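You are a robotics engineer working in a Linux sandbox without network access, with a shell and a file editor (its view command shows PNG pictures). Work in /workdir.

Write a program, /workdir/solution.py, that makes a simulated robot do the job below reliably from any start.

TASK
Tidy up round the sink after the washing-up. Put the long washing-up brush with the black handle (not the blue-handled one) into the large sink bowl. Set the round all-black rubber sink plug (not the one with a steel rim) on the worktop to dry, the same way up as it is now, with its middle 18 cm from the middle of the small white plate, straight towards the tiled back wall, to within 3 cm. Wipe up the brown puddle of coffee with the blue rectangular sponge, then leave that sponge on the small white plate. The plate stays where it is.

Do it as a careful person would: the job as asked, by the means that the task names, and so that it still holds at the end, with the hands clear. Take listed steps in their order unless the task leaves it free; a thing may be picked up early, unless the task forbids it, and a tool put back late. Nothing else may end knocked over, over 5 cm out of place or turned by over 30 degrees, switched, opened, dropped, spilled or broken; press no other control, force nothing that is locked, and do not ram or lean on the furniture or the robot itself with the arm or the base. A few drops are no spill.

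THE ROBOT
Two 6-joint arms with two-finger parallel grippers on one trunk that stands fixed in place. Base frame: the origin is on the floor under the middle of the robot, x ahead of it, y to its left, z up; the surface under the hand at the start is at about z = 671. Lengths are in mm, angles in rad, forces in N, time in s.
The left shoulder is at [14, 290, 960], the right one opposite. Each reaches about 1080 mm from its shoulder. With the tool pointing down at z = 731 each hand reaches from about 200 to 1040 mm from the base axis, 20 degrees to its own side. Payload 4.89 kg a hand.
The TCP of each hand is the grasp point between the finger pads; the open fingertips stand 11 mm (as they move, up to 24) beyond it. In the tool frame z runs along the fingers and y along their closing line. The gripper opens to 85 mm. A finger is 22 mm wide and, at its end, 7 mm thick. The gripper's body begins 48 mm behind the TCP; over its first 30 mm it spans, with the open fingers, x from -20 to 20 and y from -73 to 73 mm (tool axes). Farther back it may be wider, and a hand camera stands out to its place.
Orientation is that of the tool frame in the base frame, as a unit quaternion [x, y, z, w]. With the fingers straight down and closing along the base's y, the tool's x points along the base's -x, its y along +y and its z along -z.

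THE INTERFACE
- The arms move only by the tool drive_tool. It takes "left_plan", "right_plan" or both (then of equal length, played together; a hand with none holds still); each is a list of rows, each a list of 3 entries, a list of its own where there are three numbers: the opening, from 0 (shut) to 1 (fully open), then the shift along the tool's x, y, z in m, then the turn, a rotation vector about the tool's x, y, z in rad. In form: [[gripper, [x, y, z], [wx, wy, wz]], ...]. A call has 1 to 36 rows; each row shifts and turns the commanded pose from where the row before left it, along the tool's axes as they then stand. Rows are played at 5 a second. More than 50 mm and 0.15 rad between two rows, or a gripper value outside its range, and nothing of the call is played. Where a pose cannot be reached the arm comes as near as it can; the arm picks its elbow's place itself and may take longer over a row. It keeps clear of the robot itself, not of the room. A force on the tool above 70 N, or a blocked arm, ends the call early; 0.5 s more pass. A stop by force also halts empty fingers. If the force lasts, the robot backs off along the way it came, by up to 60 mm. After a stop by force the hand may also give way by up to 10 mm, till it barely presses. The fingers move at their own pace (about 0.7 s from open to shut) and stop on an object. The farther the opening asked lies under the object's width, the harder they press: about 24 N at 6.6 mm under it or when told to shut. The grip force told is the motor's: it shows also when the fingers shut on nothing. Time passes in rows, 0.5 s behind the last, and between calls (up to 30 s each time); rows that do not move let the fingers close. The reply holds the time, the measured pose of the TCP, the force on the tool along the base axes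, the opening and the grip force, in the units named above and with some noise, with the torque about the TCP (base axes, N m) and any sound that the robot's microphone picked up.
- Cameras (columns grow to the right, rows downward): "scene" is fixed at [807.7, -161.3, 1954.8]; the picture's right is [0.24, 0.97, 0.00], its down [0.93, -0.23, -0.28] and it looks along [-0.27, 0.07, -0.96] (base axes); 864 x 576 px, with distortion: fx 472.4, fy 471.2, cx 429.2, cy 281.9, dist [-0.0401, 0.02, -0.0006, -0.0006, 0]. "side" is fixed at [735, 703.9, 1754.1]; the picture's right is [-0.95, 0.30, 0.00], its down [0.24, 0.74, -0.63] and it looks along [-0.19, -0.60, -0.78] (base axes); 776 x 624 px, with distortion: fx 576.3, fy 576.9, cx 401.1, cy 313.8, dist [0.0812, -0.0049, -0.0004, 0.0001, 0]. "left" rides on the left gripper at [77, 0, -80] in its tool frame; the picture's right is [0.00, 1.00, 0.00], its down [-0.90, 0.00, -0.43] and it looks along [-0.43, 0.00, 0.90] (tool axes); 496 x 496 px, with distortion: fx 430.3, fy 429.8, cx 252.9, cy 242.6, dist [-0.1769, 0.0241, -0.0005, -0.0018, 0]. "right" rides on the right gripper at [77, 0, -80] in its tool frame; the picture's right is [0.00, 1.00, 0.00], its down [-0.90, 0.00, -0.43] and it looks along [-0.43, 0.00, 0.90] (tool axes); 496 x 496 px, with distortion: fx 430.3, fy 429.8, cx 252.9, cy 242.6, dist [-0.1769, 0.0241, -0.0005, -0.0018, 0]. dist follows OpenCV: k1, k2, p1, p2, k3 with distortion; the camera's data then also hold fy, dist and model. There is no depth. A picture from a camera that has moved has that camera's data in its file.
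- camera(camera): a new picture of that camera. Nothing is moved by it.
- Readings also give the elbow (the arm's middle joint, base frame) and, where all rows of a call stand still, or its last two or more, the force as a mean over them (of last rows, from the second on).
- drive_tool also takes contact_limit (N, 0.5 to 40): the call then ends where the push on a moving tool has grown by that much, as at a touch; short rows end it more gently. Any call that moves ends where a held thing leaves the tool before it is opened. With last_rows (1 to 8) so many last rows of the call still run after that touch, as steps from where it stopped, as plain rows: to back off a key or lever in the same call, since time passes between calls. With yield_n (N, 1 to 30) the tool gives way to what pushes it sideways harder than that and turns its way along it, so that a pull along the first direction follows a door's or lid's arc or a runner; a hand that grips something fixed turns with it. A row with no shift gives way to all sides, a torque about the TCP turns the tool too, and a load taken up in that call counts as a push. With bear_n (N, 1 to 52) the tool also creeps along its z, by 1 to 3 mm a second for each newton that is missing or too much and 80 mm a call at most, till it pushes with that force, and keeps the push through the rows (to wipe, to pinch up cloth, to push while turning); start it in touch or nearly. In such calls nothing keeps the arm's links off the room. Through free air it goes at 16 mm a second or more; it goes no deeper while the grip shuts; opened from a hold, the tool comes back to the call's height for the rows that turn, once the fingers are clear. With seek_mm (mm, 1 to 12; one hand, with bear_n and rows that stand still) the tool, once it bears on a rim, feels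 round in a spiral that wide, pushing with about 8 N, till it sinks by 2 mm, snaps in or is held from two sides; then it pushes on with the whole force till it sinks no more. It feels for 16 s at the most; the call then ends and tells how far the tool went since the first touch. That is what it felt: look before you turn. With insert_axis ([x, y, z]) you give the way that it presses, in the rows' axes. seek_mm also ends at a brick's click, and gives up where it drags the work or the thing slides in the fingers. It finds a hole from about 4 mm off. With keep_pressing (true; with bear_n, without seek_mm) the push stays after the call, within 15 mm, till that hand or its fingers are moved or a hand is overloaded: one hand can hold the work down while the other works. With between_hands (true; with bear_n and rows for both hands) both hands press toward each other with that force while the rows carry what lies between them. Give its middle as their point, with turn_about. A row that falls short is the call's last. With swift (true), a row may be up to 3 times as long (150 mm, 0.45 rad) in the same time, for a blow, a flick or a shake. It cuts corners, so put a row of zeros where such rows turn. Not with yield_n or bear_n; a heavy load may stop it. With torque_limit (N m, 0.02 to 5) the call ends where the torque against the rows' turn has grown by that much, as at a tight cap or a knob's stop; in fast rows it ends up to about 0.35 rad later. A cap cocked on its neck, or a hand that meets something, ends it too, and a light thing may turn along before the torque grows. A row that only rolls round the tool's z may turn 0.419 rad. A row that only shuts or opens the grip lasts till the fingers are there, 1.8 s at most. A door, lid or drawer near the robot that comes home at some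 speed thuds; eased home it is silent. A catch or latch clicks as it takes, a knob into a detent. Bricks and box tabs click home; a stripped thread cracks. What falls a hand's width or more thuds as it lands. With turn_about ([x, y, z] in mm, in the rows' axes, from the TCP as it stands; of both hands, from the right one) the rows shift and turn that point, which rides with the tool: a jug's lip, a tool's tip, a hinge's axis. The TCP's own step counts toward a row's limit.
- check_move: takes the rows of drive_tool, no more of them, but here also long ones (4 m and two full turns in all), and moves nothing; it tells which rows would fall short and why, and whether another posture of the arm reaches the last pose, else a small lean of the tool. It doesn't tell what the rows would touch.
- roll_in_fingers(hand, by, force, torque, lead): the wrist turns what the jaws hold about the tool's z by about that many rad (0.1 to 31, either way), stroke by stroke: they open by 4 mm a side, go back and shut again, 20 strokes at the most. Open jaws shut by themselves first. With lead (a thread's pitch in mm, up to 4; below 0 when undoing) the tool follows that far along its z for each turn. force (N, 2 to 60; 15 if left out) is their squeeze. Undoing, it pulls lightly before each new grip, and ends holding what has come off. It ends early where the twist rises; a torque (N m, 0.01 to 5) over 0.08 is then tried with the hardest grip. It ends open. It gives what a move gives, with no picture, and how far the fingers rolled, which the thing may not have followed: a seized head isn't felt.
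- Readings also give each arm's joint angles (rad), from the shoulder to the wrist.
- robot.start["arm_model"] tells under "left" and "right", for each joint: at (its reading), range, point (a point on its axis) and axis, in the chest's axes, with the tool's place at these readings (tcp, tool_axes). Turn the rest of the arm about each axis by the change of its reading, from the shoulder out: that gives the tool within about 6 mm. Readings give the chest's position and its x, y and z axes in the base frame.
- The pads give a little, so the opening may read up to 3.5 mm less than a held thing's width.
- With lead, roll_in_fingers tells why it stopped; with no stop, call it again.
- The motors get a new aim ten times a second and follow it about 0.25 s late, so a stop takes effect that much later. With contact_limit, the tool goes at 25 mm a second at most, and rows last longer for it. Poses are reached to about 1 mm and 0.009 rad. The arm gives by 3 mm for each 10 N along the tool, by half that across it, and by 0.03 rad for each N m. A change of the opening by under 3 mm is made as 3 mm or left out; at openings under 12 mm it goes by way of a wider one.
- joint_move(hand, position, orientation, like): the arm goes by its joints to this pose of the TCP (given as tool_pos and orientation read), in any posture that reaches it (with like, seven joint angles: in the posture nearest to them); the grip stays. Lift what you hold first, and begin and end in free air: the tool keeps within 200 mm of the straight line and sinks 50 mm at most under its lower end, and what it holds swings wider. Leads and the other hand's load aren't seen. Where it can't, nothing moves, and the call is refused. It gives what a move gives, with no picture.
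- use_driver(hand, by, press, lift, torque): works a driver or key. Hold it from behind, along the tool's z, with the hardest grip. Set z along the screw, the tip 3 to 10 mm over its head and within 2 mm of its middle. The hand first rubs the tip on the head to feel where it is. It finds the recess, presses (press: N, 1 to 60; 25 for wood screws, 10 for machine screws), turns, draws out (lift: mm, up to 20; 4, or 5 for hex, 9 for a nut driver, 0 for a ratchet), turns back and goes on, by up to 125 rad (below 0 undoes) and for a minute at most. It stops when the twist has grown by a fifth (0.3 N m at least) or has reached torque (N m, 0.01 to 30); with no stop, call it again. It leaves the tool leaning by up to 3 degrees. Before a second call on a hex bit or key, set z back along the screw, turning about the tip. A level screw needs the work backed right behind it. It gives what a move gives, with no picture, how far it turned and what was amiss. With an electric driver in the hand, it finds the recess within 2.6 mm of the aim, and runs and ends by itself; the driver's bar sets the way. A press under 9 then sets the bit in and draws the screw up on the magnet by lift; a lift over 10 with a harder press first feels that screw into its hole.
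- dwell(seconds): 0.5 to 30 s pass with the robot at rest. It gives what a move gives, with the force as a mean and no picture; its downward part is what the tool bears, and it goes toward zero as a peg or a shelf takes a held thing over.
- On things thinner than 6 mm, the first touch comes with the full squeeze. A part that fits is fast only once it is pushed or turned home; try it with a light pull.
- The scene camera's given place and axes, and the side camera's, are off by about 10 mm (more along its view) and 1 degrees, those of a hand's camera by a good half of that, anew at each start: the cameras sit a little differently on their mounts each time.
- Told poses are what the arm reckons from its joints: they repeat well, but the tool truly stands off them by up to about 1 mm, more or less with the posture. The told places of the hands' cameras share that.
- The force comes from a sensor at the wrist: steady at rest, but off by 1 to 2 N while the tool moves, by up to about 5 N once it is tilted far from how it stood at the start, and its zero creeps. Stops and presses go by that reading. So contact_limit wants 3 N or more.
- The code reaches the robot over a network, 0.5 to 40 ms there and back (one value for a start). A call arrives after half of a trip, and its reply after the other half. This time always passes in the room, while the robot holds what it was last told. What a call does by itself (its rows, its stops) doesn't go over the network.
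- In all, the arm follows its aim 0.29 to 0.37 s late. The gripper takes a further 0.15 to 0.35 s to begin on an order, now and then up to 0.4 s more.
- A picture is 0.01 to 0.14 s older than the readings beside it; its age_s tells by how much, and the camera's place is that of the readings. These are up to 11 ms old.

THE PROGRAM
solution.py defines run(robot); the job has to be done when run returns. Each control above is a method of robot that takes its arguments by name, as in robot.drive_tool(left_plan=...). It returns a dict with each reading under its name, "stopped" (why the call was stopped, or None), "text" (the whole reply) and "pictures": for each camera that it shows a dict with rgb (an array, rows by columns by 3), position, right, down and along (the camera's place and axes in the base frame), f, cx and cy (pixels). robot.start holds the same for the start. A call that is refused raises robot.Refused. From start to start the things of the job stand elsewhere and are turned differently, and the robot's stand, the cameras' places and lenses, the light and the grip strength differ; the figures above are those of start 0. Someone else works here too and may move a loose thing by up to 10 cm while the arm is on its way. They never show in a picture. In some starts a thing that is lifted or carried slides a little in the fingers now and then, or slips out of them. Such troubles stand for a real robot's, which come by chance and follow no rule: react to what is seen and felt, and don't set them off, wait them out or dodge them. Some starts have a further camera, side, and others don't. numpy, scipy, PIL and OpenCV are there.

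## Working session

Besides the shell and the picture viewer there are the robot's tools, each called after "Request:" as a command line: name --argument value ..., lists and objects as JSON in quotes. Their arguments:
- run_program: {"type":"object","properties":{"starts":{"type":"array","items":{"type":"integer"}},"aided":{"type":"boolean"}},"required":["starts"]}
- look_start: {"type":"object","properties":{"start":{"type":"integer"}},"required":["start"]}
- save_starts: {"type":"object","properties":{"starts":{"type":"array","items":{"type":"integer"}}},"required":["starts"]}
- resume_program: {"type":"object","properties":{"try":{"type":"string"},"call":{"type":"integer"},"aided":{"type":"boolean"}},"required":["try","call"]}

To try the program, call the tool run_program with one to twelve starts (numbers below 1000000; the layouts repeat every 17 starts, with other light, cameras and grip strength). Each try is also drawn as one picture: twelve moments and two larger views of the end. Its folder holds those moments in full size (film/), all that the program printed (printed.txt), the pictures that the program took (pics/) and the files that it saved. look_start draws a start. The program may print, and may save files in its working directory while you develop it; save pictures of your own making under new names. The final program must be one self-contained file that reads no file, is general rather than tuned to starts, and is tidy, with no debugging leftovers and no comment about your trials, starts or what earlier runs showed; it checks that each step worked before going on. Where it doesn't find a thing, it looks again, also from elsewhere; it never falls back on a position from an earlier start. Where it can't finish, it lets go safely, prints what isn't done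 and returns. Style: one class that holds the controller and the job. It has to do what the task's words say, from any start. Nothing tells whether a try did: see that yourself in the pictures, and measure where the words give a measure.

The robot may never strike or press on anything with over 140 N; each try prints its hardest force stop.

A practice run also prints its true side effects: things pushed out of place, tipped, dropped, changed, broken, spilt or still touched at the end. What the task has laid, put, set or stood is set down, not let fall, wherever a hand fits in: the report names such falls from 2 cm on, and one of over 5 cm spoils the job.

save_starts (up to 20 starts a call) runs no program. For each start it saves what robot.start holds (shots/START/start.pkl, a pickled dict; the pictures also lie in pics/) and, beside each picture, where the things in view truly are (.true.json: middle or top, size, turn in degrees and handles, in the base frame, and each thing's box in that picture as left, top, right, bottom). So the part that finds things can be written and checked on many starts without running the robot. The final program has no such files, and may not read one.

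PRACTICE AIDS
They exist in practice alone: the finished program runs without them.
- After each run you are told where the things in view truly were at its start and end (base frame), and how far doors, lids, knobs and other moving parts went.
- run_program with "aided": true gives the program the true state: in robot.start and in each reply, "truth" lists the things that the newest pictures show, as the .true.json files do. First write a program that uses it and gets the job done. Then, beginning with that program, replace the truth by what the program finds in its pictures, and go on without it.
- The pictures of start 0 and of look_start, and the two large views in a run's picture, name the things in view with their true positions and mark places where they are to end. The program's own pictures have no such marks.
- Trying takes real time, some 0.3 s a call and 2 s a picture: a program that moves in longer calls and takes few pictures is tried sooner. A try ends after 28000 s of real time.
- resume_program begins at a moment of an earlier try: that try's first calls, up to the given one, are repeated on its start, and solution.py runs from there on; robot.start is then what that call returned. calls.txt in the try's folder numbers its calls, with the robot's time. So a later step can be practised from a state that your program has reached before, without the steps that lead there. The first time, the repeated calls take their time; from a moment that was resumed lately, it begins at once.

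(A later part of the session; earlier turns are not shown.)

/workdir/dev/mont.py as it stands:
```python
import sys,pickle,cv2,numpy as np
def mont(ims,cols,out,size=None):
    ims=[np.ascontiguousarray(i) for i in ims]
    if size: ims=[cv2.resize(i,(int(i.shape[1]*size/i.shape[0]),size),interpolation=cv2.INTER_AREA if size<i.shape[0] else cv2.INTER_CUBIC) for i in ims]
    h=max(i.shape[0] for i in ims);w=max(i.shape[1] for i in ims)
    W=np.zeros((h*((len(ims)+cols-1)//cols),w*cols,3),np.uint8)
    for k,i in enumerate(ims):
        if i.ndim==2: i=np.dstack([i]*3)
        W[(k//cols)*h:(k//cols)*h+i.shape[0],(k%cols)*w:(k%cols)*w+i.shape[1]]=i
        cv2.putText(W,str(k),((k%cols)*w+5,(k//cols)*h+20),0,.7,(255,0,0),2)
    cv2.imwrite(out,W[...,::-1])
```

```bash
cd /workdir && cat src/c1_room.py src/d_motion.py
```

```text
# ---------------------------------------------------------------------------- seeing the room

def fit_mount(pictures, centre):
    """How a hand camera sits on its mount, and the worktop's height, from the stone's grain
    as several pictures show it round `centre`. None if the grain can't be matched."""
    grid = level_grid(centre, 170, 1.0, WORKTOP)
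    maps = []
    for picture in pictures:
        colours, seen = sample(picture, grid)
        grey = log_grey(colours)
        maps.append((blur(grey, 1.0) - blur(grey, 6.0), shrink(seen, 9)))
    pairs = []
    for (i, (first, first_seen)), (j, (second, second_seen)) in itertools.combinations(enumerate(maps), 2):
        points = []
        for row, column in itertools.product(range(40, 301, 20), repeat=2):
            patch = np.s_[row - 15:row + 16, column - 15:column + 16]
            window = np.s_[row - 40:row + 41, column - 40:column + 41]
            if not (first_seen[patch].all() and second_seen[patch].all()):
                continue
            match = cv2.matchTemplate(second[window], first[patch], cv2.TM_CCOEFF_NORMED)
            peak, score = best_cell(match)
            if score > 0.6:
                points.append([grid[row, column], grid[row, column] + np.r_[peak - 25, 0]])
        if len(points) >= 8:
            pairs.append((i, j, np.array(points)))
    if len(pairs) < 3:
        return None

    def mismatch(guess):
        landed = []
        for i, j, points in pairs:
            ends = []
            for picture, target in ((pictures[i], points[:, 0]), (pictures[j], points[:, 1])):
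                moved = remounted(picture, guess[:6])
                rays = (target - picture["position"]) @ camera_axes(picture).T @ camera_axes(moved)
                ends.append(onto_level(moved, moved["position"] + rays, WORKTOP + guess[6]))
            landed.append((ends[0] - ends[1])[:, :2].ravel())
        return np.concatenate(landed + [guess * (0.1, 0.1, 0.1, 50, 50, 50, 0.1)])

    guess = np.zeros(7)
    for loss, scale in (("soft_l1", 1.0), ("cauchy", 0.5)):
        fit = least_squares(mismatch, guess, loss=loss, f_scale=scale, x_scale=[1] * 3 + [0.003] * 3 + [1])
        guess = fit.x
    return (guess[:6], WORKTOP + guess[6]) if np.median(np.abs(fit.fun)) < 0.8 else None


def best_cell(scores):
    """Row and column of the highest score, to a fraction of a cell, and that score."""
    cell = np.array(np.unravel_index(np.argmax(scores), scores.shape))
    peak = cell.astype(float)
    for axis, step in enumerate(np.eye(2, dtype=int)):
        if 0 < cell[axis] < scores.shape[axis] - 1:
            before, here, after = (scores[tuple(cell + k * step)] for k in (-1, 0, 1))
            peak[axis] += 0.5 * (before - after) / min(before - 2 * here + after, -1e-9)
    return peak, float(scores[tuple(cell)])


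def bowl_scores(picture, centre, reach, step, angle=0.0):
    """For each place round `centre`, how well the bowl's bright rim and dark wall fit there."""
    size = 260 // step * step
    colours, seen = sample(picture, level_grid(centre, reach + size, step, BOWL_RIM))
    slope = np.dstack(np.gradient(blur(log_grey(colours), 1.0), step))
    slope *= (shrink(seen, 5) / (np.linalg.norm(slope, axis=2) + 0.02))[..., None]
    distance = bowl_distance(level_grid((0, 0), size, step, 0) @ turn(angle))
    weight = np.exp(-0.5 * (distance / step) ** 2)
    outward = np.dstack(np.gradient(distance, step)) * (weight / weight.sum())[..., None]
    return cv2.matchTemplate(slope.astype(np.float32), outward.astype(np.float32), cv2.TM_CCORR)


def rough_bowl(pictures):
    """The large bowl's middle to a few cm, by the vote of cameras that aren't yet calibrated."""
    centre, reach, step = np.array([630.0, -250.0]), 300, 5
    votes = 0.0
    for picture in pictures:
        scores = np.maximum(bowl_scores(picture, centre, reach, step), 0) ** 2
        votes = votes + blur(cv2.dilate(scores, np.ones((5, 5))), 2.0)
    peak, score = best_cell(votes)
    return at_height(centre - reach + peak * step, 0) if score > 0.04 else None


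def fine_bowl(pictures, near):
    """The large bowl's middle and the bearing of the back wall, from calibrated pictures."""
    reach, step = 60, 2
    angles = np.radians(np.arange(-6, 6.1, 1.0))
    fits = [best_cell(sum(bowl_scores(picture, near, reach, step, angle) for picture in pictures))
            for angle in angles]
    index, score = best_cell(np.array([[fit[1] for fit in fits]]))
    if score < 0.2 * len(pictures):
        return None
    peak = fits[round(index[1])][0]
    return at_height(near[:2] - reach + peak * step, 0), float(np.interp(index[1], range(len(angles)), angles))


class SinkTidier:
    """The controller of both arms and the job."""

    def __init__(self, robot):
        self.robot = robot
        self.reading = robot.start
        self.models = {hand: self.arm_model(hand) for hand in HANDS}
        self.opening = {hand: min(self.width(hand), FULL_OPENING) for hand in HANDS}
        self.load = dict.fromkeys(HANDS)           # balls round what a hand holds, in tool axes
        self.mount = {hand: np.zeros(6) for hand in HANDS}
        self.bowl, self.wall_bearing = None, 0.0
        self.plate = None
        self.seen = {}                             # where each thing was last seen or let go

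    # ------------------------------------------------------------------------ state

    def pose(self, hand):
        return (np.array(self.reading[hand + "_tool_pos"], float),
                Rotation.from_quat(self.reading[hand + "_orientation"]).as_matrix())

    def joints(self, hand):
        return np.array(self.reading[hand + "_joint angles"], float)[JOINTS]

    def width(self, hand):
        return float(self.reading[hand + "_gripper_width"])

    def place(self, x, y, z=WORKTOP):
        """A point of the furniture in the base frame."""
        return at_height(self.bowl + turn(self.wall_bearing) @ (x, y, 0), z)

    def local(self, points):
        """Base-frame points in the furniture's axes."""
        return (np.asarray(points, float) - self.bowl) @ turn(self.wall_bearing)

    def in_bowl(self, points, inset=0.0):
        return bowl_distance(self.local(points)) < -inset

    def on_worktop(self, points, inset=0.0):
        local = self.local(points)
        return ((bowl_distance(local) > inset)
                & (local[..., 0] > FRONT_EDGE + inset) & (local[..., 0] < BACK_WALL - inset)
                & (local[..., 1] > -BOWL_HALF[1]) & (local[..., 1] < LEFT_END - inset))

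    def support(self, point):
        """Height of the furniture under a point."""
        return BOWL_FLOOR if self.in_bowl(point, 20) else WORKTOP

    # ------------------------------------------------------------------------ kinematics

    def arm_model(self, hand):
        told = self.robot.start["arm_model"][hand]
        origin = np.array(self.robot.start["chest position"], float)
        chest = np.array(self.robot.start["chest axes"], float)
        return {"at": np.array(told["at"])[JOINTS], "range": np.array(told["range"])[JOINTS],
                "points": origin + np.array(told["point"])[JOINTS] @ chest,
                "axes": unit(np.array(told["axis"])[JOINTS] @ chest),
                "tcp": origin + np.array(told["tcp"]) @ chest,
                "frame": Rotation.from_matrix((np.array(told["tool_axes"]) @ chest).T).as_matrix()}

    def forward(self, hand, joints):
        """The tool's pose, and each joint's point and axis."""
        model = self.models[hand]
        turns = Rotation.from_rotvec(model["axes"] * (joints - model["at"])[:, None]).as_matrix()
        rotation, shift, points, axes = np.eye(3), np.zeros(3), [], []
        for point, axis, joint_turn in zip(model["points"], model["axes"], turns):
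            points.append(rotation @ point + shift)
            axes.append(rotation @ axis)
            rotation = rotation @ joint_turn
            shift = points[-1] - rotation @ point
        return (rotation @ model["tcp"] + shift, rotation @ model["frame"],
                np.array(points), np.array(axes))

    def inverse(self, hand, position, frame, joints):
        """Joint angles near `joints` that give a pose well inside the arm's range, or None."""
        low, high = self.models[hand]["range"].T + np.array([[0.2], [-0.2]])
        for _ in range(25):
            tcp, now, points, axes = self.forward(hand, joints)
            error = np.r_[(position - tcp) / 300, Rotation.from_matrix(frame @ now.T).as_rotvec()]
            if np.linalg.norm(error) < 2e-3:
                return joints if abs(math.sin(joints[4])) > 0.35 else None
            jacobian = np.r_[np.cross(axes, tcp - points).T / 300, axes.T]
            step = jacobian.T @ np.linalg.solve(jacobian @ jacobian.T + 1e-3 * np.eye(6), error)
            joints = np.clip(joints + step * min(1, 0.5 / np.abs(step).max()), low, high)
        return None

    def balls(self, hand, joints, opening):
        """Balls (x, y, z, radius) that enclose the arm from the elbow on."""
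        tcp, frame, (_, _, elbow, wrist1, wrist2, wrist3), _ = self.forward(hand, joints)
        pointing = frame[:, 2]
        links = [(elbow, wrist1, 12), (wrist1 - 25 * unit(wrist2 - wrist1), wrist2, 5),
                 (wrist2 - 25 * unit(wrist3 - wrist2), wrist3, 5),
                 (wrist3 - 25 * pointing, tcp - 105 * pointing, 6)]
        arm = np.vstack([np.linspace(start, end, count) for start, end, count in links])
        tool = [(85, 0, -95, 30)]
        for side in (1, -1):                       # the fingers may come closer than the margin
            tool += [(0, side * (opening / 4 + 32), -62, 20), (0, side * (opening / 2 + 14), -25, 8),
                     (0, side * (opening / 2 + 4), 5, -5)]
        tool = np.array(tool, float)
        if self.load[hand] is not None:
            tool = np.vstack([tool, self.load[hand]])
        return np.vstack([np.c_[arm, np.full(len(arm), 45.0)],
                          np.c_[tcp + tool[:, :3] @ frame.T, tool[:, 3]]])

    def gap(self, hand, joints, opening):
        """Least distance from the arm to the furniture, tall things and the other arm."""
        balls = self.balls(hand, joints, opening)
        points = self.local(balls[:, :3])
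        above = points[:, 2] - WORKTOP
        inside = -bowl_distance(points) - 4 + 0.06 * np.minimum(above, 0)
        slab = np.where((inside > 0) & (above > 0), np.hypot(inside, above),
                        np.maximum(inside, above))
        distances = [slab, points[:, 2] - BOWL_FLOOR, BACK_WALL - points[:, 0],
                     box_distance(points, *SILL), box_distance(points, *WINDOW_FRAME)]
        distances += [line_distance(points, a, b) - 25 for a, b in zip(TAP, TAP[1:])]
        distances += [post_distance(points, axis, radius + 5, WORKTOP + height)
                      for axis, radius, height in TALL_THINGS]
        if self.plate is not None:
            distances.append(post_distance(balls[:, :3], self.plate, PLATE_RADIUS,
                                           WORKTOP + PLATE_FLOOR))
        other = HANDS[1 - HANDS.index(hand)]
        others = self.balls(other, self.joints(other), self.opening[other])
        distances.append((np.linalg.norm(balls[:, None, :3] - others[:, :3], axis=2)
                          - others[:, 3]).min(1) - 30)
        return float((np.min(distances, axis=0) - balls[:, 3]).min())

    def reach_bearing(self, hand, position):
        return bearing(position - self.models[hand]["points"][0])

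    def room(self, hand, poses, opening):
        """Least gap over a series of poses; -inf where one is out of reach."""
        model = self.models[hand]
        joints, least = model["at"].copy(), math.inf
        pan = self.reach_bearing(hand, poses[0][0]) - self.reach_bearing(hand, model["tcp"])
        joints[0] += pan * model["axes"][0, 2]
        for position, frame in poses:
            joints = self.inverse(hand, position, frame, joints)
            if joints is None:
                return -math.inf
            least = min(least, self.gap(hand, joints, opening))
        return least

    def choose(self, hand, options, opening, wanted=30.0):
        """Of several series of poses, in order of preference, the first with room to spare,
        else the roomiest that keeps the margin, else None."""
        best, best_room = None, MARGIN
        for poses in options:
            room = self.room(hand, poses, opening)
            if room >= wanted:
                return poses
            if room > best_room + 1:
                best, best_room = poses, room
        return best

    # ------------------------------------------------------------------------ motion

    def line(self, hand, start, end, step):
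        """Poses along a straight line, turning the way that keeps the wrist in its range."""
        yaws = []
        for position, frame in (start, end):
            ahead = self.reach_bearing(hand, position)
            yaws.append(ahead + wrap(yaw_of(frame) - ahead))
        swing = abs(yaws[1] - yaws[0]) + np.linalg.norm(end[1][:, 2] - start[1][:, 2])
        count = max(1, math.ceil(max(np.linalg.norm(end[0] - start[0]) / step, swing / 0.12)))
        return [(start[0] + share * (end[0] - start[0]),
                 tool_frame(yaws[0] + share * (yaws[1] - yaws[0]),
                            unit(start[1][:, 2] + share * (end[1][:, 2] - start[1][:, 2]))))
                for share in np.arange(1, count + 1) / count]

    def play(self, hand, poses, **options):
        """Drive through poses; gives the reason of a stop, or None."""
        for first in range(0, len(poses), 36):
            position, frame = self.pose(hand)
            rows = []
            for next_position, next_frame in poses[first:first + 36]:
                rows.append([self.opening[hand] / FULL_OPENING,
                             (frame.T @ (next_position - position) / 1000).tolist(),
                             Rotation.from_matrix(frame.T @ next_frame).as_rotvec().tolist()])
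                position, frame = next_position, next_frame
            self.reading = self.robot.drive_tool(**{hand + "_plan": rows}, **options)
            if self.reading["stopped"]:
                return self.reading["stopped"]
        return None

    def slide(self, hand, position, frame=None, step=25.0, **options):
        """A short straight move whose room has been checked by the caller."""
        start = self.pose(hand)
        end = (np.asarray(position, float), start[1] if frame is None else frame)
        return self.play(hand, self.line(hand, start, end, step), **options)

    def settle(self, hand, position, frame):
        """Take out what is left between the hand and a pose it should stand at."""
        if np.linalg.norm(self.pose(hand)[0] - position) > 1.2:
            self.slide(hand, position, frame)

    def route(self, hand, position, frame, step):
        """A free way to a pose: straight if there is one, else over a point in between."""
        start, end = self.pose(hand), (position, frame)
        middle = (start[0] + position) / 2
        top = max(start[0][2], position[2])
        front = at_height(self.place(-190, self.local(middle)[1]), max(top, WORKTOP + 150))
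        detours = [[], [(at_height(start[0], top + 30), start[1]), (at_height(position, top + 30), frame)],
                   [((middle + front) / 2, start[1])], [((middle + front) / 2, frame)],
                   [(front, frame)], [(front, start[1])], [(middle + 120 * UP, frame)],
                   [(at_height(self.place(-190, self.local(start[0])[1]), front[2]), start[1]),
                    (at_height(self.place(-190, self.local(position)[1]), front[2]), frame)]]
        joints, opening = self.joints(hand), self.opening[hand]
        wanted = min(2 * MARGIN, self.gap(hand, joints, opening) - 2, self.room(hand, [end], opening) - 2)
        best, best_room = None, min(wanted, MARGIN / 2) - 1
        for detour in detours:
            stops = [start] + detour + [end]
            poses = [pose for a, b in zip(stops, stops[1:]) for pose in self.line(hand, a, b, step)]
            room = self.room(hand, poses, opening)
            if room >= wanted and room > -math.inf:
                return poses
            if room > best_room:
                best, best_room = poses, room
        return best

    def travel(self, hand, position, frame, step=40.0):
        """Go to a pose through free air; False if the hand didn't get there."""
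        poses = self.route(hand, position, frame, step)
        if poses is None or self.play(hand, poses + poses[-1:]):
            return False
        return np.linalg.norm(self.pose(hand)[0] - position) < 8

    def set_jaws(self, hand, opening):
        if abs(opening - self.opening[hand]) > 1:
            self.opening[hand] = opening
            row = [opening / FULL_OPENING, [0, 0, 0], [0, 0, 0]]
            self.reading = self.robot.drive_tool(**{hand + "_plan": [row]})

    def park(self, hand):
        """Draw a hand back, high and near its own shoulder."""
        spot = (390.0, -300.0, WORKTOP + 300) if hand == "right" else (350.0, 430.0, WORKTOP + 330)
        if np.linalg.norm(self.pose(hand)[0] - spot) > 20:
            self.travel(hand, np.array(spot), tool_frame(0.0))
```

```bash
cd /workdir && cat src/e_look.py src/f_job.py
```

```text
    # ------------------------------------------------------------------------ looking

    def shoot(self, hand):
        picture = dict(self.robot.camera(camera=hand)["pictures"][hand])
        picture["free"] = finger_mask(picture, self.width(hand))
        if self.load[hand] is not None:
            picture["free"][picture["free"].shape[0] * 7 // 20:] = 0
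        return remounted(picture, self.mount[hand])

    def look(self, hand, target, distance, yaw=None, lean=0.0):
        """A picture of a place from about this distance and yaw, or None if there is no way."""
        ahead = self.reach_bearing(hand, target)
        yaw = ahead if yaw is None else yaw
        if self.load[hand] is None:
            self.set_jaws(hand, FULL_OPENING)
        sight = unit((-0.3, 0, 1) if self.load[hand] is None else (-0.1, 0, 1))
        options = []
        for farther, swing, more in itertools.product((1, 1.25, 0.8), (0, 0.5, -0.5), (0, 0.2, 0.4, 0.6)):
            frame = tool_frame(yaw + swing, leaning(ahead, lean + more))
            options.append([(target - frame @ (HAND_CAMERA + farther * distance * sight), frame)])
        if self.room(hand, options[0], self.opening[hand]) < 2 * MARGIN:
            self.park(HANDS[1 - HANDS.index(hand)])
        view = self.choose(hand, options, self.opening[hand])
        if view is None or not self.travel(hand, *view[0]):
            return None
        return self.shoot(hand)

    def nearer_hand(self, point):
        return "left" if self.local(point)[1] > BOWL_HALF[1] else "right"

    def search(self, name, detect, first):
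        """Find a thing: where it was last seen, else in the zone `first`, then all over the work
        area, and once more from other sides."""
        zones = [self.place(x, y) for x, y in ((240, 40), (-160, 370), (-160, 700), (130, 420),
                                               (110, 700), (-240, 0))]
        zones.append(self.place(0, 0, BOWL_FLOOR))
        near = self.seen.get(name, self.place(*first))
        zones.sort(key=lambda zone: np.linalg.norm(zone - near))
        views = [(near, 380 if self.support(near) == WORKTOP else 480, 0.0)]
        views += [(zone, 480, swing) for swing in (0.0, 1.2) for zone in zones]
        for target, distance, swing in views:
            hand = self.nearer_hand(target)
            if self.load[hand] is not None:
                hand = HANDS[1 - HANDS.index(hand)]
            picture = self.look(hand, target, distance, self.wall_bearing + swing)
            found = None if picture is None else detect(picture)
            if found is not None:
                return found
        raise RuntimeError(f"the {name} is nowhere to be seen")

    def calibrate(self, hand):
        """Learn how a hand's camera sits on its mount, from views of the bare worktop."""
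        side = 1 if hand == "left" else -1
        for x, y in ((20, 400), (-60, 360), (60, 450)):
            centre = self.place(x, y)
            ahead = self.reach_bearing(hand, centre)
            views = ((270, 0.0, 0.45), (250, -1.2 * side, 0.0), (360, 0.0, 0.0), (250, 1.2 * side, 0.3))
            pictures = [self.look(hand, centre, distance, ahead + swing, lean)
                        for distance, swing, lean in views]
            fit = fit_mount([picture for picture in pictures if picture is not None], centre)
            if fit is not None:
                self.mount[hand] = fit[0]
                print(hand, "mount", fit[0][:3].round(1), np.degrees(fit[0][3:]).round(2), "top", round(fit[1], 1))
                return
        raise RuntimeError(f"the {hand} hand's camera could not be calibrated")

    def survey(self):
        """Find the furniture and calibrate both hand cameras."""
        pictures = {name: dict(picture) for name, picture in self.robot.start["pictures"].items()}
        for _ in range(3):
            for hand in HANDS:
                pictures[hand]["free"] = finger_mask(pictures[hand], self.width(hand))
            self.bowl = rough_bowl(pictures.values())
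            if self.bowl is not None:
                break
            for hand in HANDS:
                self.slide(hand, self.pose(hand)[0] + (-40, 0, 30), contact_limit=10)
            pictures = {name: dict(self.robot.camera(camera=name)["pictures"][name]) for name in pictures}
        else:
            raise RuntimeError("the sink is nowhere to be seen")
        for hand in reversed(HANDS):
            self.calibrate(hand)
            if hand == "left":
                self.park(hand)
        pictures = []
        for yaw in (0.0, 1.5, -1.2):
            picture = self.look("right", self.place(0, 30, BOWL_RIM), 460, yaw)
            pictures += [] if picture is None else [picture]
            fit = fine_bowl(pictures, self.bowl) if len(pictures) > 1 else None
            if fit is not None:
                self.bowl, self.wall_bearing = fit
                print("bowl", self.bowl.round(1), round(math.degrees(self.wall_bearing), 2))
                return
        raise RuntimeError("the rim of the large bowl could not be made out")

    # ------------------------------------------------------------------------ handling

    def grasp_poses(self, position, frame, back):
        """Poses from `back` mm behind a grasp down to the grasp itself."""
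        return [(position - frame[:, 2] * back * share, frame) for share in (1, 0.5, 0)]

    def go_in(self, hand, position, frame):
        """Feel the way to a grasp; False if something is in the way."""
        if self.slide(hand, position, frame, step=4.0, contact_limit=5):
            return np.linalg.norm(self.pose(hand)[0] - position) < 3
        self.settle(hand, position, frame)
        return True

    def back_out(self, hand, distance=70.0):
        position, frame = self.pose(hand)
        self.slide(hand, position - frame[:, 2] * distance)

    def carry(self, hand, name, position, frame):
        """Bring what a hand holds to a pose; False if it was lost or the way is barred."""
        arrived = self.travel(hand, position, frame, step=30.0)
        if not arrived and self.holds(hand, name):
            arrived = self.travel(hand, position, frame, step=30.0)
        return arrived and self.holds(hand, name)

    def holds(self, hand, name):
        if name == "sponge":
            return float(self.reading[hand + "_gripper_force"]) > 2.0
        return self.width(hand) > 5.0

    def lower(self, hand, z):
        """Lower a hand till its load stands, which is expected with the TCP at z."""
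        position = self.pose(hand)[0]
        if position[2] > z + 50:
            self.slide(hand, at_height(position, z + 45), step=20.0)
        for _ in range(3):
            if not self.slide(hand, at_height(position, z - 15), step=3.0, contact_limit=4):
                break
            if self.pose(hand)[0][2] < z + 12:
                break

    def let_go(self, hand, name, opening):
        """Open the jaws and draw back; remembers where the thing is to be looked for."""
        position = self.pose(hand)[0]
        self.seen[name] = at_height(position, self.support(position))
        self.load[hand] = None
        self.set_jaws(hand, opening)
        if position[2] < self.support(position) + 70:
            self.back_out(hand)
        position = self.pose(hand)[0]
        if position[2] < WORKTOP + 40:
            self.slide(hand, at_height(position, WORKTOP + 60), step=35.0)

    def draw_clear(self, hand):
        """Move a lifted load away from whatever stands next to it."""
        start = self.pose(hand)

        def merit(end):
            poses = self.line(hand, start, end, 15.0)
            return (self.room(hand, poses, self.opening[hand])
                    + 0.3 * self.room(hand, poses[-1:], self.opening[hand]))

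        if self.gap(hand, self.joints(hand), self.opening[hand]) < 2 * MARGIN:
            ends = [(start[0] + 75 * heading(angle) + 25 * UP, start[1])
                    for angle in np.arange(0, 2 * math.pi, math.pi / 12)]
            self.slide(hand, *max(ends, key=merit), step=20.0)

    # ------------------------------------------------------------------------ the brush

    def brush_grasp(self, hand, neck, axis):
        """Poses that take the shaft at its balance point, with the camera over the handle."""
        point, along = neck + BRUSH_GRIP * axis, bearing(axis)
        ahead = self.reach_bearing(hand, point)
        across = min((along + math.pi / 2, along - math.pi / 2), key=lambda a: abs(wrap(a - ahead)))
        leans = (0.44, 0.3, 0.55, 0.15, 0.0, -0.2) if self.support(point) == WORKTOP else (0, 0.25, -0.25)
        options = []
        for facing, lean in itertools.product((along, along + math.pi), leans):
            pointing = leaning(across, lean)
            closing = unit(np.cross(pointing, axis))
            closing *= np.sign(closing @ tool_frame(facing, pointing)[:, 1])
            frame = np.c_[np.cross(closing, pointing), closing, pointing]
            lowest = point[2] + FINGERTIP * pointing[2] - 25 * abs(closing[2])
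            rise = max(0.0, self.support(point) + 4 - lowest)
            options.append(self.grasp_poses(point + pointing * rise / pointing[2], frame, 90))
        return self.choose(hand, options, 36.0, wanted=MARGIN + 3)

    def pick_brush(self, hand, neck, axis):
        """Take the brush and lift it; gives how high the TCP stood over its support, or None."""
        poses = self.brush_grasp(hand, neck, axis)
        if poses is None:
            raise RuntimeError("the brush is out of reach")
        self.set_jaws(hand, FULL_OPENING)
        for _ in range(4):
            found = self.measure_brush(hand, neck, axis, poses[0])
            if found is None:
                return None
            moved = np.linalg.norm(found[0] - neck)
            neck, axis = found
            poses = self.brush_grasp(hand, neck, axis)
            if poses is None or moved < 25:
                break
        if poses is None:
            return None
        self.set_jaws(hand, 36.0)
        if not self.travel(hand, *poses[1]):
            return None
        if not self.brush_is_at(self.shoot(hand), neck, axis) or not self.go_in(hand, *poses[2]):
            self.back_out(hand)
            return None
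        self.set_jaws(hand, 0.0)
        position, frame = self.pose(hand)
        if not 7 < self.width(hand) < 30:
            self.let_go(hand, "brush", 36.0)
            return None
        head = neck + 185 * axis - 25 * UP + 15 * unit(np.cross(axis, UP))
        balls = [(*neck + along * axis, 13) for along in (-90, -45, 0, 110)] + [(*head, 34)]
        self.load[hand] = np.array([(*(ball[:3] - position) @ frame, ball[3]) for ball in np.array(balls)])
        self.slide(hand, position + 40 * UP - 8 * frame[:, 2] * (1, 1, 0), step=12.0)
        return position[2] - self.support(position)

    def brush_berth(self, hand, height):
        """Poses that lay the held brush on the bowl's floor, in front of the drain."""
        frame = self.pose(hand)[1]
        along = bearing(frame @ (self.load[hand][3, :3] - self.load[hand][0, :3]))
        options = []
        for (x, y), side, skew in itertools.product(((-65, 0), (-45, 0)), (-1, 1), (0.1, 0.35, -0.2)):
            laid = turn(self.wall_bearing + side * math.pi / 2 + skew - along) @ frame
            options.append([(self.place(x, y, z), laid) for z in
                            (WORKTOP + 70, WORKTOP - 20, WORKTOP - 110, BOWL_FLOOR + height + 40)])
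        return self.choose(hand, options, self.width(hand), wanted=MARGIN + 3)

    def put_brush_in_bowl(self):
        hand = "right"
        for _ in range(7):
            neck, axis = self.search("brush", self.detect_brush, (240, 70))
            self.seen["brush"] = neck + BRUSH_GRIP * axis
            if neck[2] < BOWL_FLOOR + 120 and self.in_bowl(neck):
                return
            height = self.pick_brush(hand, neck, axis)
            if height is None:
                continue
            if self.holds(hand, "brush"):
                self.draw_clear(hand)
                berth = self.brush_berth(hand, height)
                if berth is None:
                    raise RuntimeError("there is no way down into the bowl")
                if self.carry(hand, "brush", *berth[0]):
                    self.lower(hand, BOWL_FLOOR + height)
                elif self.holds(hand, "brush"):
                    raise RuntimeError("the way to the bowl is barred")
            self.let_go(hand, "brush", 45.0)
        raise RuntimeError("the brush would not stay in the fingers")

    # ------------------------------------------------------------------------ the plug

    def rim_grip(self, centre, towards, lean, side):
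        """The pose that pinches the near rim of a plug whose foot stands at `centre`."""
        pointing = leaning(towards, lean)
        tip = centre - 33 * heading(towards) + (16 - 7 * math.sin(lean)) * UP
        return tip - FINGERTIP * pointing, tool_frame(towards + side * math.pi / 2, pointing)

    def rim_grips(self, hand, centre, leans, sides):
        """Ways to hold a plug at a place, the most natural first: (lean, side, poses)."""
        ahead = self.reach_bearing(hand, centre)
        for lean, swing, side in itertools.product(leans, (0, -0.3, 0.3, -0.6, 0.6, -0.9, 0.9, -1.3, 1.3), sides):
            yield lean, side, self.grasp_poses(*self.rim_grip(centre, ahead + swing, lean, side), 70)

    def best_rim_grip(self, hand, centre, leans=(0.52, 0.38, 0.15), sides=(1, -1)):
        grips = list(self.rim_grips(hand, centre, leans, sides))
        poses = self.choose(hand, [grip[2] for grip in grips], 28.0, wanted=MARGIN + 4)
        return next((grip for grip in grips if grip[2] is poses), None)

    def pick_plug(self, hand, centre):
        """Take the plug by its rim and lift it; gives the grip's lean and side, or None."""
        self.set_jaws(hand, FULL_OPENING)
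        for _ in range(4):
            grip = self.best_rim_grip(hand, centre)
            if grip is None:
                return None
            position, frame = grip[2][-1]
            if not self.travel(hand, position - 110 * frame[:, 2] + 20 * frame[:, 1] * np.sign(
                    frame[:, 1] @ (centre - position)), frame):
                return None
            found = self.detect_plug(self.shoot(hand))
            if found is None:
                return None
            moved, centre = np.linalg.norm(found - centre), found
            if moved < 20:
                break
        lean, side = grip[:2]
        position, frame = self.rim_grip(centre, bearing(frame[:, 2]), lean, side)
        self.set_jaws(hand, 28.0)
        if not self.travel(hand, position - 35 * frame[:, 2], frame):
            return None
        if not self.plug_is_at(self.shoot(hand), centre) or not self.go_in(hand, position, frame):
            self.back_out(hand)
            return None
        self.set_jaws(hand, 0.0)
        if not 9 < self.width(hand) < 17:
            self.let_go(hand, "plug", 28.0)
            return None
        self.load[hand] = np.array([(*(centre + 14 * UP + 25 * heading(angle) - position) @ frame, 20)
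                                    for angle in np.arange(0, 2 * math.pi, math.pi / 3)])
        self.slide(hand, position + 45 * UP - 12 * frame[:, 2] * (1, 1, 0), step=12.0)
        return lean, side

    def plug_berth(self, hand, spots, lean, side):
        """The first of some spots where the hand can set the plug down: its pose there."""
        load, self.load[hand] = self.load[hand], None
        grips = (self.best_rim_grip(hand, spot, (lean,), (side,)) for spot in spots)
        grip = next((grip for grip in grips if grip is not None), None)
        self.load[hand] = load
        return None if grip is None else grip[2][-1]

    def put_plug_behind_plate(self):
        self.find_plate()
        for _ in range(9):
            goal = at_height(self.plate + PLUG_TO_PLATE * heading(self.wall_bearing), WORKTOP)
            centre = self.search("plug", self.detect_plug, (240, -40))
            self.seen["plug"] = centre
            if np.linalg.norm(centre - goal) < 12:
                return
            hand = self.nearer_hand(centre)
            self.park(HANDS[1 - HANDS.index(hand)])
            grip = self.pick_plug(hand, centre)
            if grip is None:
                continue
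            if self.holds(hand, "plug"):
                self.draw_clear(hand)
                relay = [self.place(x, y) for x, y in ((50, 380), (30, 340), (80, 440))]
                berth = self.plug_berth(hand, [goal] + relay, *grip)
                if berth is None:
                    raise RuntimeError("there is no room to set the plug down")
                if self.carry(hand, "plug", berth[0] + 45 * UP, berth[1]):
                    self.lower(hand, berth[0][2])
                elif self.holds(hand, "plug"):
                    raise RuntimeError("the way to the plate is barred")
            self.let_go(hand, "plug", 28.0)
        raise RuntimeError("the plug could not be set in its place")

    def find_plate(self):
        self.plate = self.seen["plate"] = self.search("plate", self.detect_plate, (-170, 640))

    # ------------------------------------------------------------------------ the sponge

    def pick_sponge(self, hand):
        """Take the sponge across its width; gives how high the TCP stood over its foot."""
        for _ in range(5):
            foot, along = self.search("sponge", self.detect_sponge, (-170, 370))
            self.seen["sponge"] = foot
            facings = sorted((along, along + math.pi),
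                             key=lambda a: abs(wrap(a - self.wall_bearing + math.pi / 2)))
            poses = self.choose(hand, [self.grasp_poses(foot + 27 * UP, tool_frame(facing), 110)
                                       for facing in facings], FULL_OPENING, wanted=MARGIN)
            if poses is None:
                raise RuntimeError("the sponge is out of reach")
            if not self.travel(hand, *poses[0]):
                continue
            found = self.detect_sponge(self.shoot(hand))
            if found is None or np.linalg.norm(found[0] - foot) > 20:
                continue
            foot, facing = found[0], yaw_of(poses[0][1])
            frame = tool_frame(facing + wrap(2 * (found[1] - facing)) / 2)
            self.slide(hand, foot + 62 * UP, frame)
            if not self.sponge_is_at(self.shoot(hand), foot) or not self.go_in(hand, foot + 27 * UP, frame):
                self.back_out(hand)
                continue
            self.set_jaws(hand, 42.0)
            self.load[hand] = np.array([(x, y, 14, 12) for x in (-30, 30) for y in (-18, 18)], float)
            self.slide(hand, foot + 80 * UP, step=15.0)
            if self.holds(hand, "sponge"):
                return
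            self.let_go(hand, "sponge", FULL_OPENING)
        raise RuntimeError("the sponge could not be picked up")

    def wipe(self, hand, coffee):
        """Overlapping strokes over the coffee, towards the wall and back; False if the sponge is lost."""
        local = self.local(coffee)
        low, high = local.min(0), local.max(0)
        half = SPONGE_SIZE[0] / 2
        first, last = low[1] + half - 20, high[1] - half + 20
        lanes = np.linspace(first, last, math.ceil((last - first) / 35) + 1) if last > first else [(first + last) / 2]
        ends = [low[0] - 25, high[0] + 25]
        corners = [self.place(x, y) for k, y in enumerate(lanes) for x in (ends[::-1] if k % 2 else ends)]
        facing = min((self.wall_bearing + math.pi / 2, self.wall_bearing - math.pi / 2),
                     key=lambda a: abs(wrap(a - yaw_of(self.pose(hand)[1]))))
        frame = tool_frame(facing)
        if not self.carry(hand, "sponge", corners[0] + 75 * UP, frame):
            return False
        self.lower(hand, WORKTOP + 27)
        for corner in corners[1:]:
            z = self.pose(hand)[0][2]
            if self.slide(hand, at_height(corner, z), frame, step=14.0, bear_n=5):
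                break
        self.slide(hand, self.pose(hand)[0] + 55 * UP, step=15.0)
        return self.holds(hand, "sponge")

    def wipe_up_coffee(self):
        hand = "left"
        self.park("right")
        coffee = self.search("coffee", self.detect_coffee, (-130, 370))
        self.seen["coffee"] = spot = coffee.mean(0)
        for _ in range(6):
            if self.load[hand] is None:
                self.pick_sponge(hand)
            if not self.wipe(hand, coffee):
                self.let_go(hand, "sponge", FULL_OPENING)
                continue
            picture = self.look(hand, spot, 380, yaw_of(self.pose(hand)[1]))
            if picture is None:
                continue
            coffee = self.detect_coffee(picture)
            if coffee is None:
                return
        raise RuntimeError("some coffee is left")

    def put_sponge_on_plate(self):
        hand = "left"
        for _ in range(5):
            if self.load[hand] is None:
                foot, _ = self.search("sponge", self.detect_sponge, (-170, 370))
                self.find_plate()
                if np.linalg.norm((foot - self.plate)[:2]) < 30:
                    return
                self.pick_sponge(hand)
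            berth = at_height(self.plate, WORKTOP + PLATE_FLOOR + 27)
            if self.carry(hand, "sponge", berth + 50 * UP, tool_frame(yaw_of(self.pose(hand)[1]))):
                self.lower(hand, berth[2])
            self.let_go(hand, "sponge", FULL_OPENING)
        raise RuntimeError("the sponge could not be laid on the plate")

    # ------------------------------------------------------------------------ the job

    def run(self):
        steps = [("put the brush into the large bowl", self.put_brush_in_bowl),
                 ("set the plug behind the plate", self.put_plug_behind_plate),
                 ("wipe up the coffee", self.wipe_up_coffee),
                 ("leave the sponge on the plate", self.put_sponge_on_plate)]
        try:
            self.survey()
            while steps:
                steps[0][1]()
                print("Done:", steps.pop(0)[0])
        except (RuntimeError, self.robot.Refused) as reason:
            print(f"Stopped: {reason}. Not done: " + "; ".join(name for name, _ in steps))
        for hand in HANDS:
            self.park(hand)


def run(robot):
    SinkTidier(robot).run()
```

```bash
cd /workdir && cat dev/trace.py dev/aided.py dev/load.py; ls runs/006_start1; grep -n "mount\|bowl " runs/006_start1/printed.txt | head -20
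```

```text
import pickle, time
_Base = SinkTidier
class Traced(_Base):
    shots = []
    last = {}
    def note(self, r):
        for t in r.get('truth') or []:
            if 'centre' in t and t['name'] in ('dish brush','rubber stopper','blue sponge','side plate','lid','pan brush','brush dish'):
                c=np.array(t['centre']); o=self.last.get(t['name'])
                if o is None or np.linalg.norm(c-o['centre'])>4: print('   TRUTH',t['name'],t['centre'],t.get('yaw'),t.get('tilt'),t.get('foot_top_z'),'t',self.reading['clock'])
                self.last[t['name']]=t
    def shoot(self, hand):
        cam=self.robot.camera; got={}
        class P:
            def __getattr__(s,k): return getattr(rob,k)
            def camera(s,**k): got.update(cam(**k)); return got
        rob=self.robot; self.robot=P()
        p=super().shoot(hand); self.robot=rob; self.note(got)
        import sys
        p['truth']=got.get('truth'); p['all']=dict(self.last); p['hand']=hand; p['tool']=self.pose(hand); p['w']=self.width(hand)
        p['bowl']=self.bowl; p['wall']=self.wall_bearing; p['load']=self.load[hand] is not None; p['clock']=self.reading['clock']
        f=sys._getframe(1); names=[]
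        while f and len(names)<3: names.append(f.f_code.co_name); f=f.f_back
        p['why']=names; print('  shot',len(self.shots),hand,names[:2]); self.shots.append(p); return p
    def play(self, hand, poses, **o):
        r=super().play(hand,poses,**o); p=self.pose(hand)[0]
        print(f"  {self.reading['clock']} {hand[0]} n={len(poses)} to",poses[-1][0].round().astype(int),'err',(p-poses[-1][0]).round(1),'yaw',round(math.degrees(yaw_of(poses[-1][1]))),'w',self.width(hand),self.reading[hand+'_gripper_force'],'F',self.reading[hand+'_ft_force'],'gap',None if self.bowl is None else round(self.gap(hand,self.joints(hand),self.opening[hand])),o or '',('STOP '+r[:110]) if r else '',[ (k,v) for k,v in self.reading.items() if 'sound' in k or 'heard' in k or 'microphone' in k] or '')
        self.note(self.reading); return r
    def set_jaws(self, hand, opening):
        o=self.opening[hand]; super().set_jaws(hand,opening)
        if o!=self.opening[hand]: print('  jaws',hand,opening,'->',self.width(hand),self.reading[hand+'_gripper_force'])
    def run(self):
        self.note(self.robot.start)
        try: super().run()
        finally:
            print('cpu',round(time.process_time()))
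            pickle.dump([dict(p,rgb=cv2.imencode('.png',p['rgb'])[1],free=cv2.imencode('.png',p['free'])[1]) for p in self.shots],open('shots.pkl','wb'))
SinkTidier = Traced

class Aided(Traced):
    def t(self,p,n): return next((t for t in p['truth'] if t['name']==n and 'centre' in t),None)
    def detect_brush(self,p):
        t=self.t(p,'dish brush')
        if t is None: return None
        R=turn(math.radians(t['yaw']+90)); return np.array(t['centre'])+R@[9.4,-60.8,-.4],R@unit([-.3,.937,.18])
    def measure_brush(self,hand,neck,axis,hover):
        pos,fr=hover
        side=fr[:,1]*np.sign(fr[:,1]@-heading(0))
        if not self.travel(hand,pos-50*fr[:,2]+45*side+20*UP-30*axis,fr): return None
        self.shoot(hand)
        if not self.travel(hand,pos-20*fr[:,2]-30*axis,fr): return None
        return self.detect_brush(self.shoot(hand))
    def brush_is_at(self,p,neck,axis):
        f=self.detect_brush(p); return f is None or np.linalg.norm(f[0]-neck)<6
    def detect_plug(self,p):
        t=self.t(p,'rubber stopper'); return None if t is None else at_height(t['centre'],t['foot_top_z'][0])
    def plug_is_at(self,p,c):
        f=self.detect_plug(p); return f is None or np.linalg.norm(f-c)<6
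    def detect_plate(self,p):
        t=self.t(p,'side plate'); return None if t is None else at_height(t['centre'],WORKTOP)
    def detect_sponge(self,p):
        t=self.t(p,'blue sponge')
        if t is None: return None
        c=np.array(t['corners']); return np.array(t['centre'])-13*UP,bearing(max(c[1]-c[0],c[2]-c[1],key=np.linalg.norm))
    def sponge_is_at(self,p,c):
        f=self.detect_sponge(p); return f is None or np.linalg.norm(f[0]-c)<8
    def detect_coffee(self,p):
        if p['load']: return None
        return np.array([self.place(-111+a,300+b) for a in(-45,45) for b in(-52,52)])
SinkTidier = Aided
import glob,pickle,json,sys,time
sys.path.insert(0,'/workdir/dev')
from mont import mont
import cv2, numpy as np
for f in sorted(glob.glob('/workdir/src/[abc]*.py')): exec(compile(open(f).read(),f,'exec'))
def start(s):
    d=pickle.load(open(f'/workdir/shots/{s}/start.pkl','rb')); T={}
    for f in glob.glob(f'/workdir/shots/{s}/pics/*.true.json'):
        for t in json.load(open(f))['things']: T[t['name']+('_top' if 'top' in t else '')]=t
    for h in HANDS: d['pictures'][h]['free']=finger_mask(d['pictures'][h],85)
    return d,T
calls.txt
film
film.png
pics
printed.txt
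shots.pkl
solution.py
16:left mount [1.1 6.5 1.2] [-0.25 -0.7  -0.18] top 911.0
26:right mount [ 0.8 -1.9  7. ] [ 0.46 -0.83  0.58] top 910.4
31:bowl [ 680.5 -263.     0. ] -0.14
```

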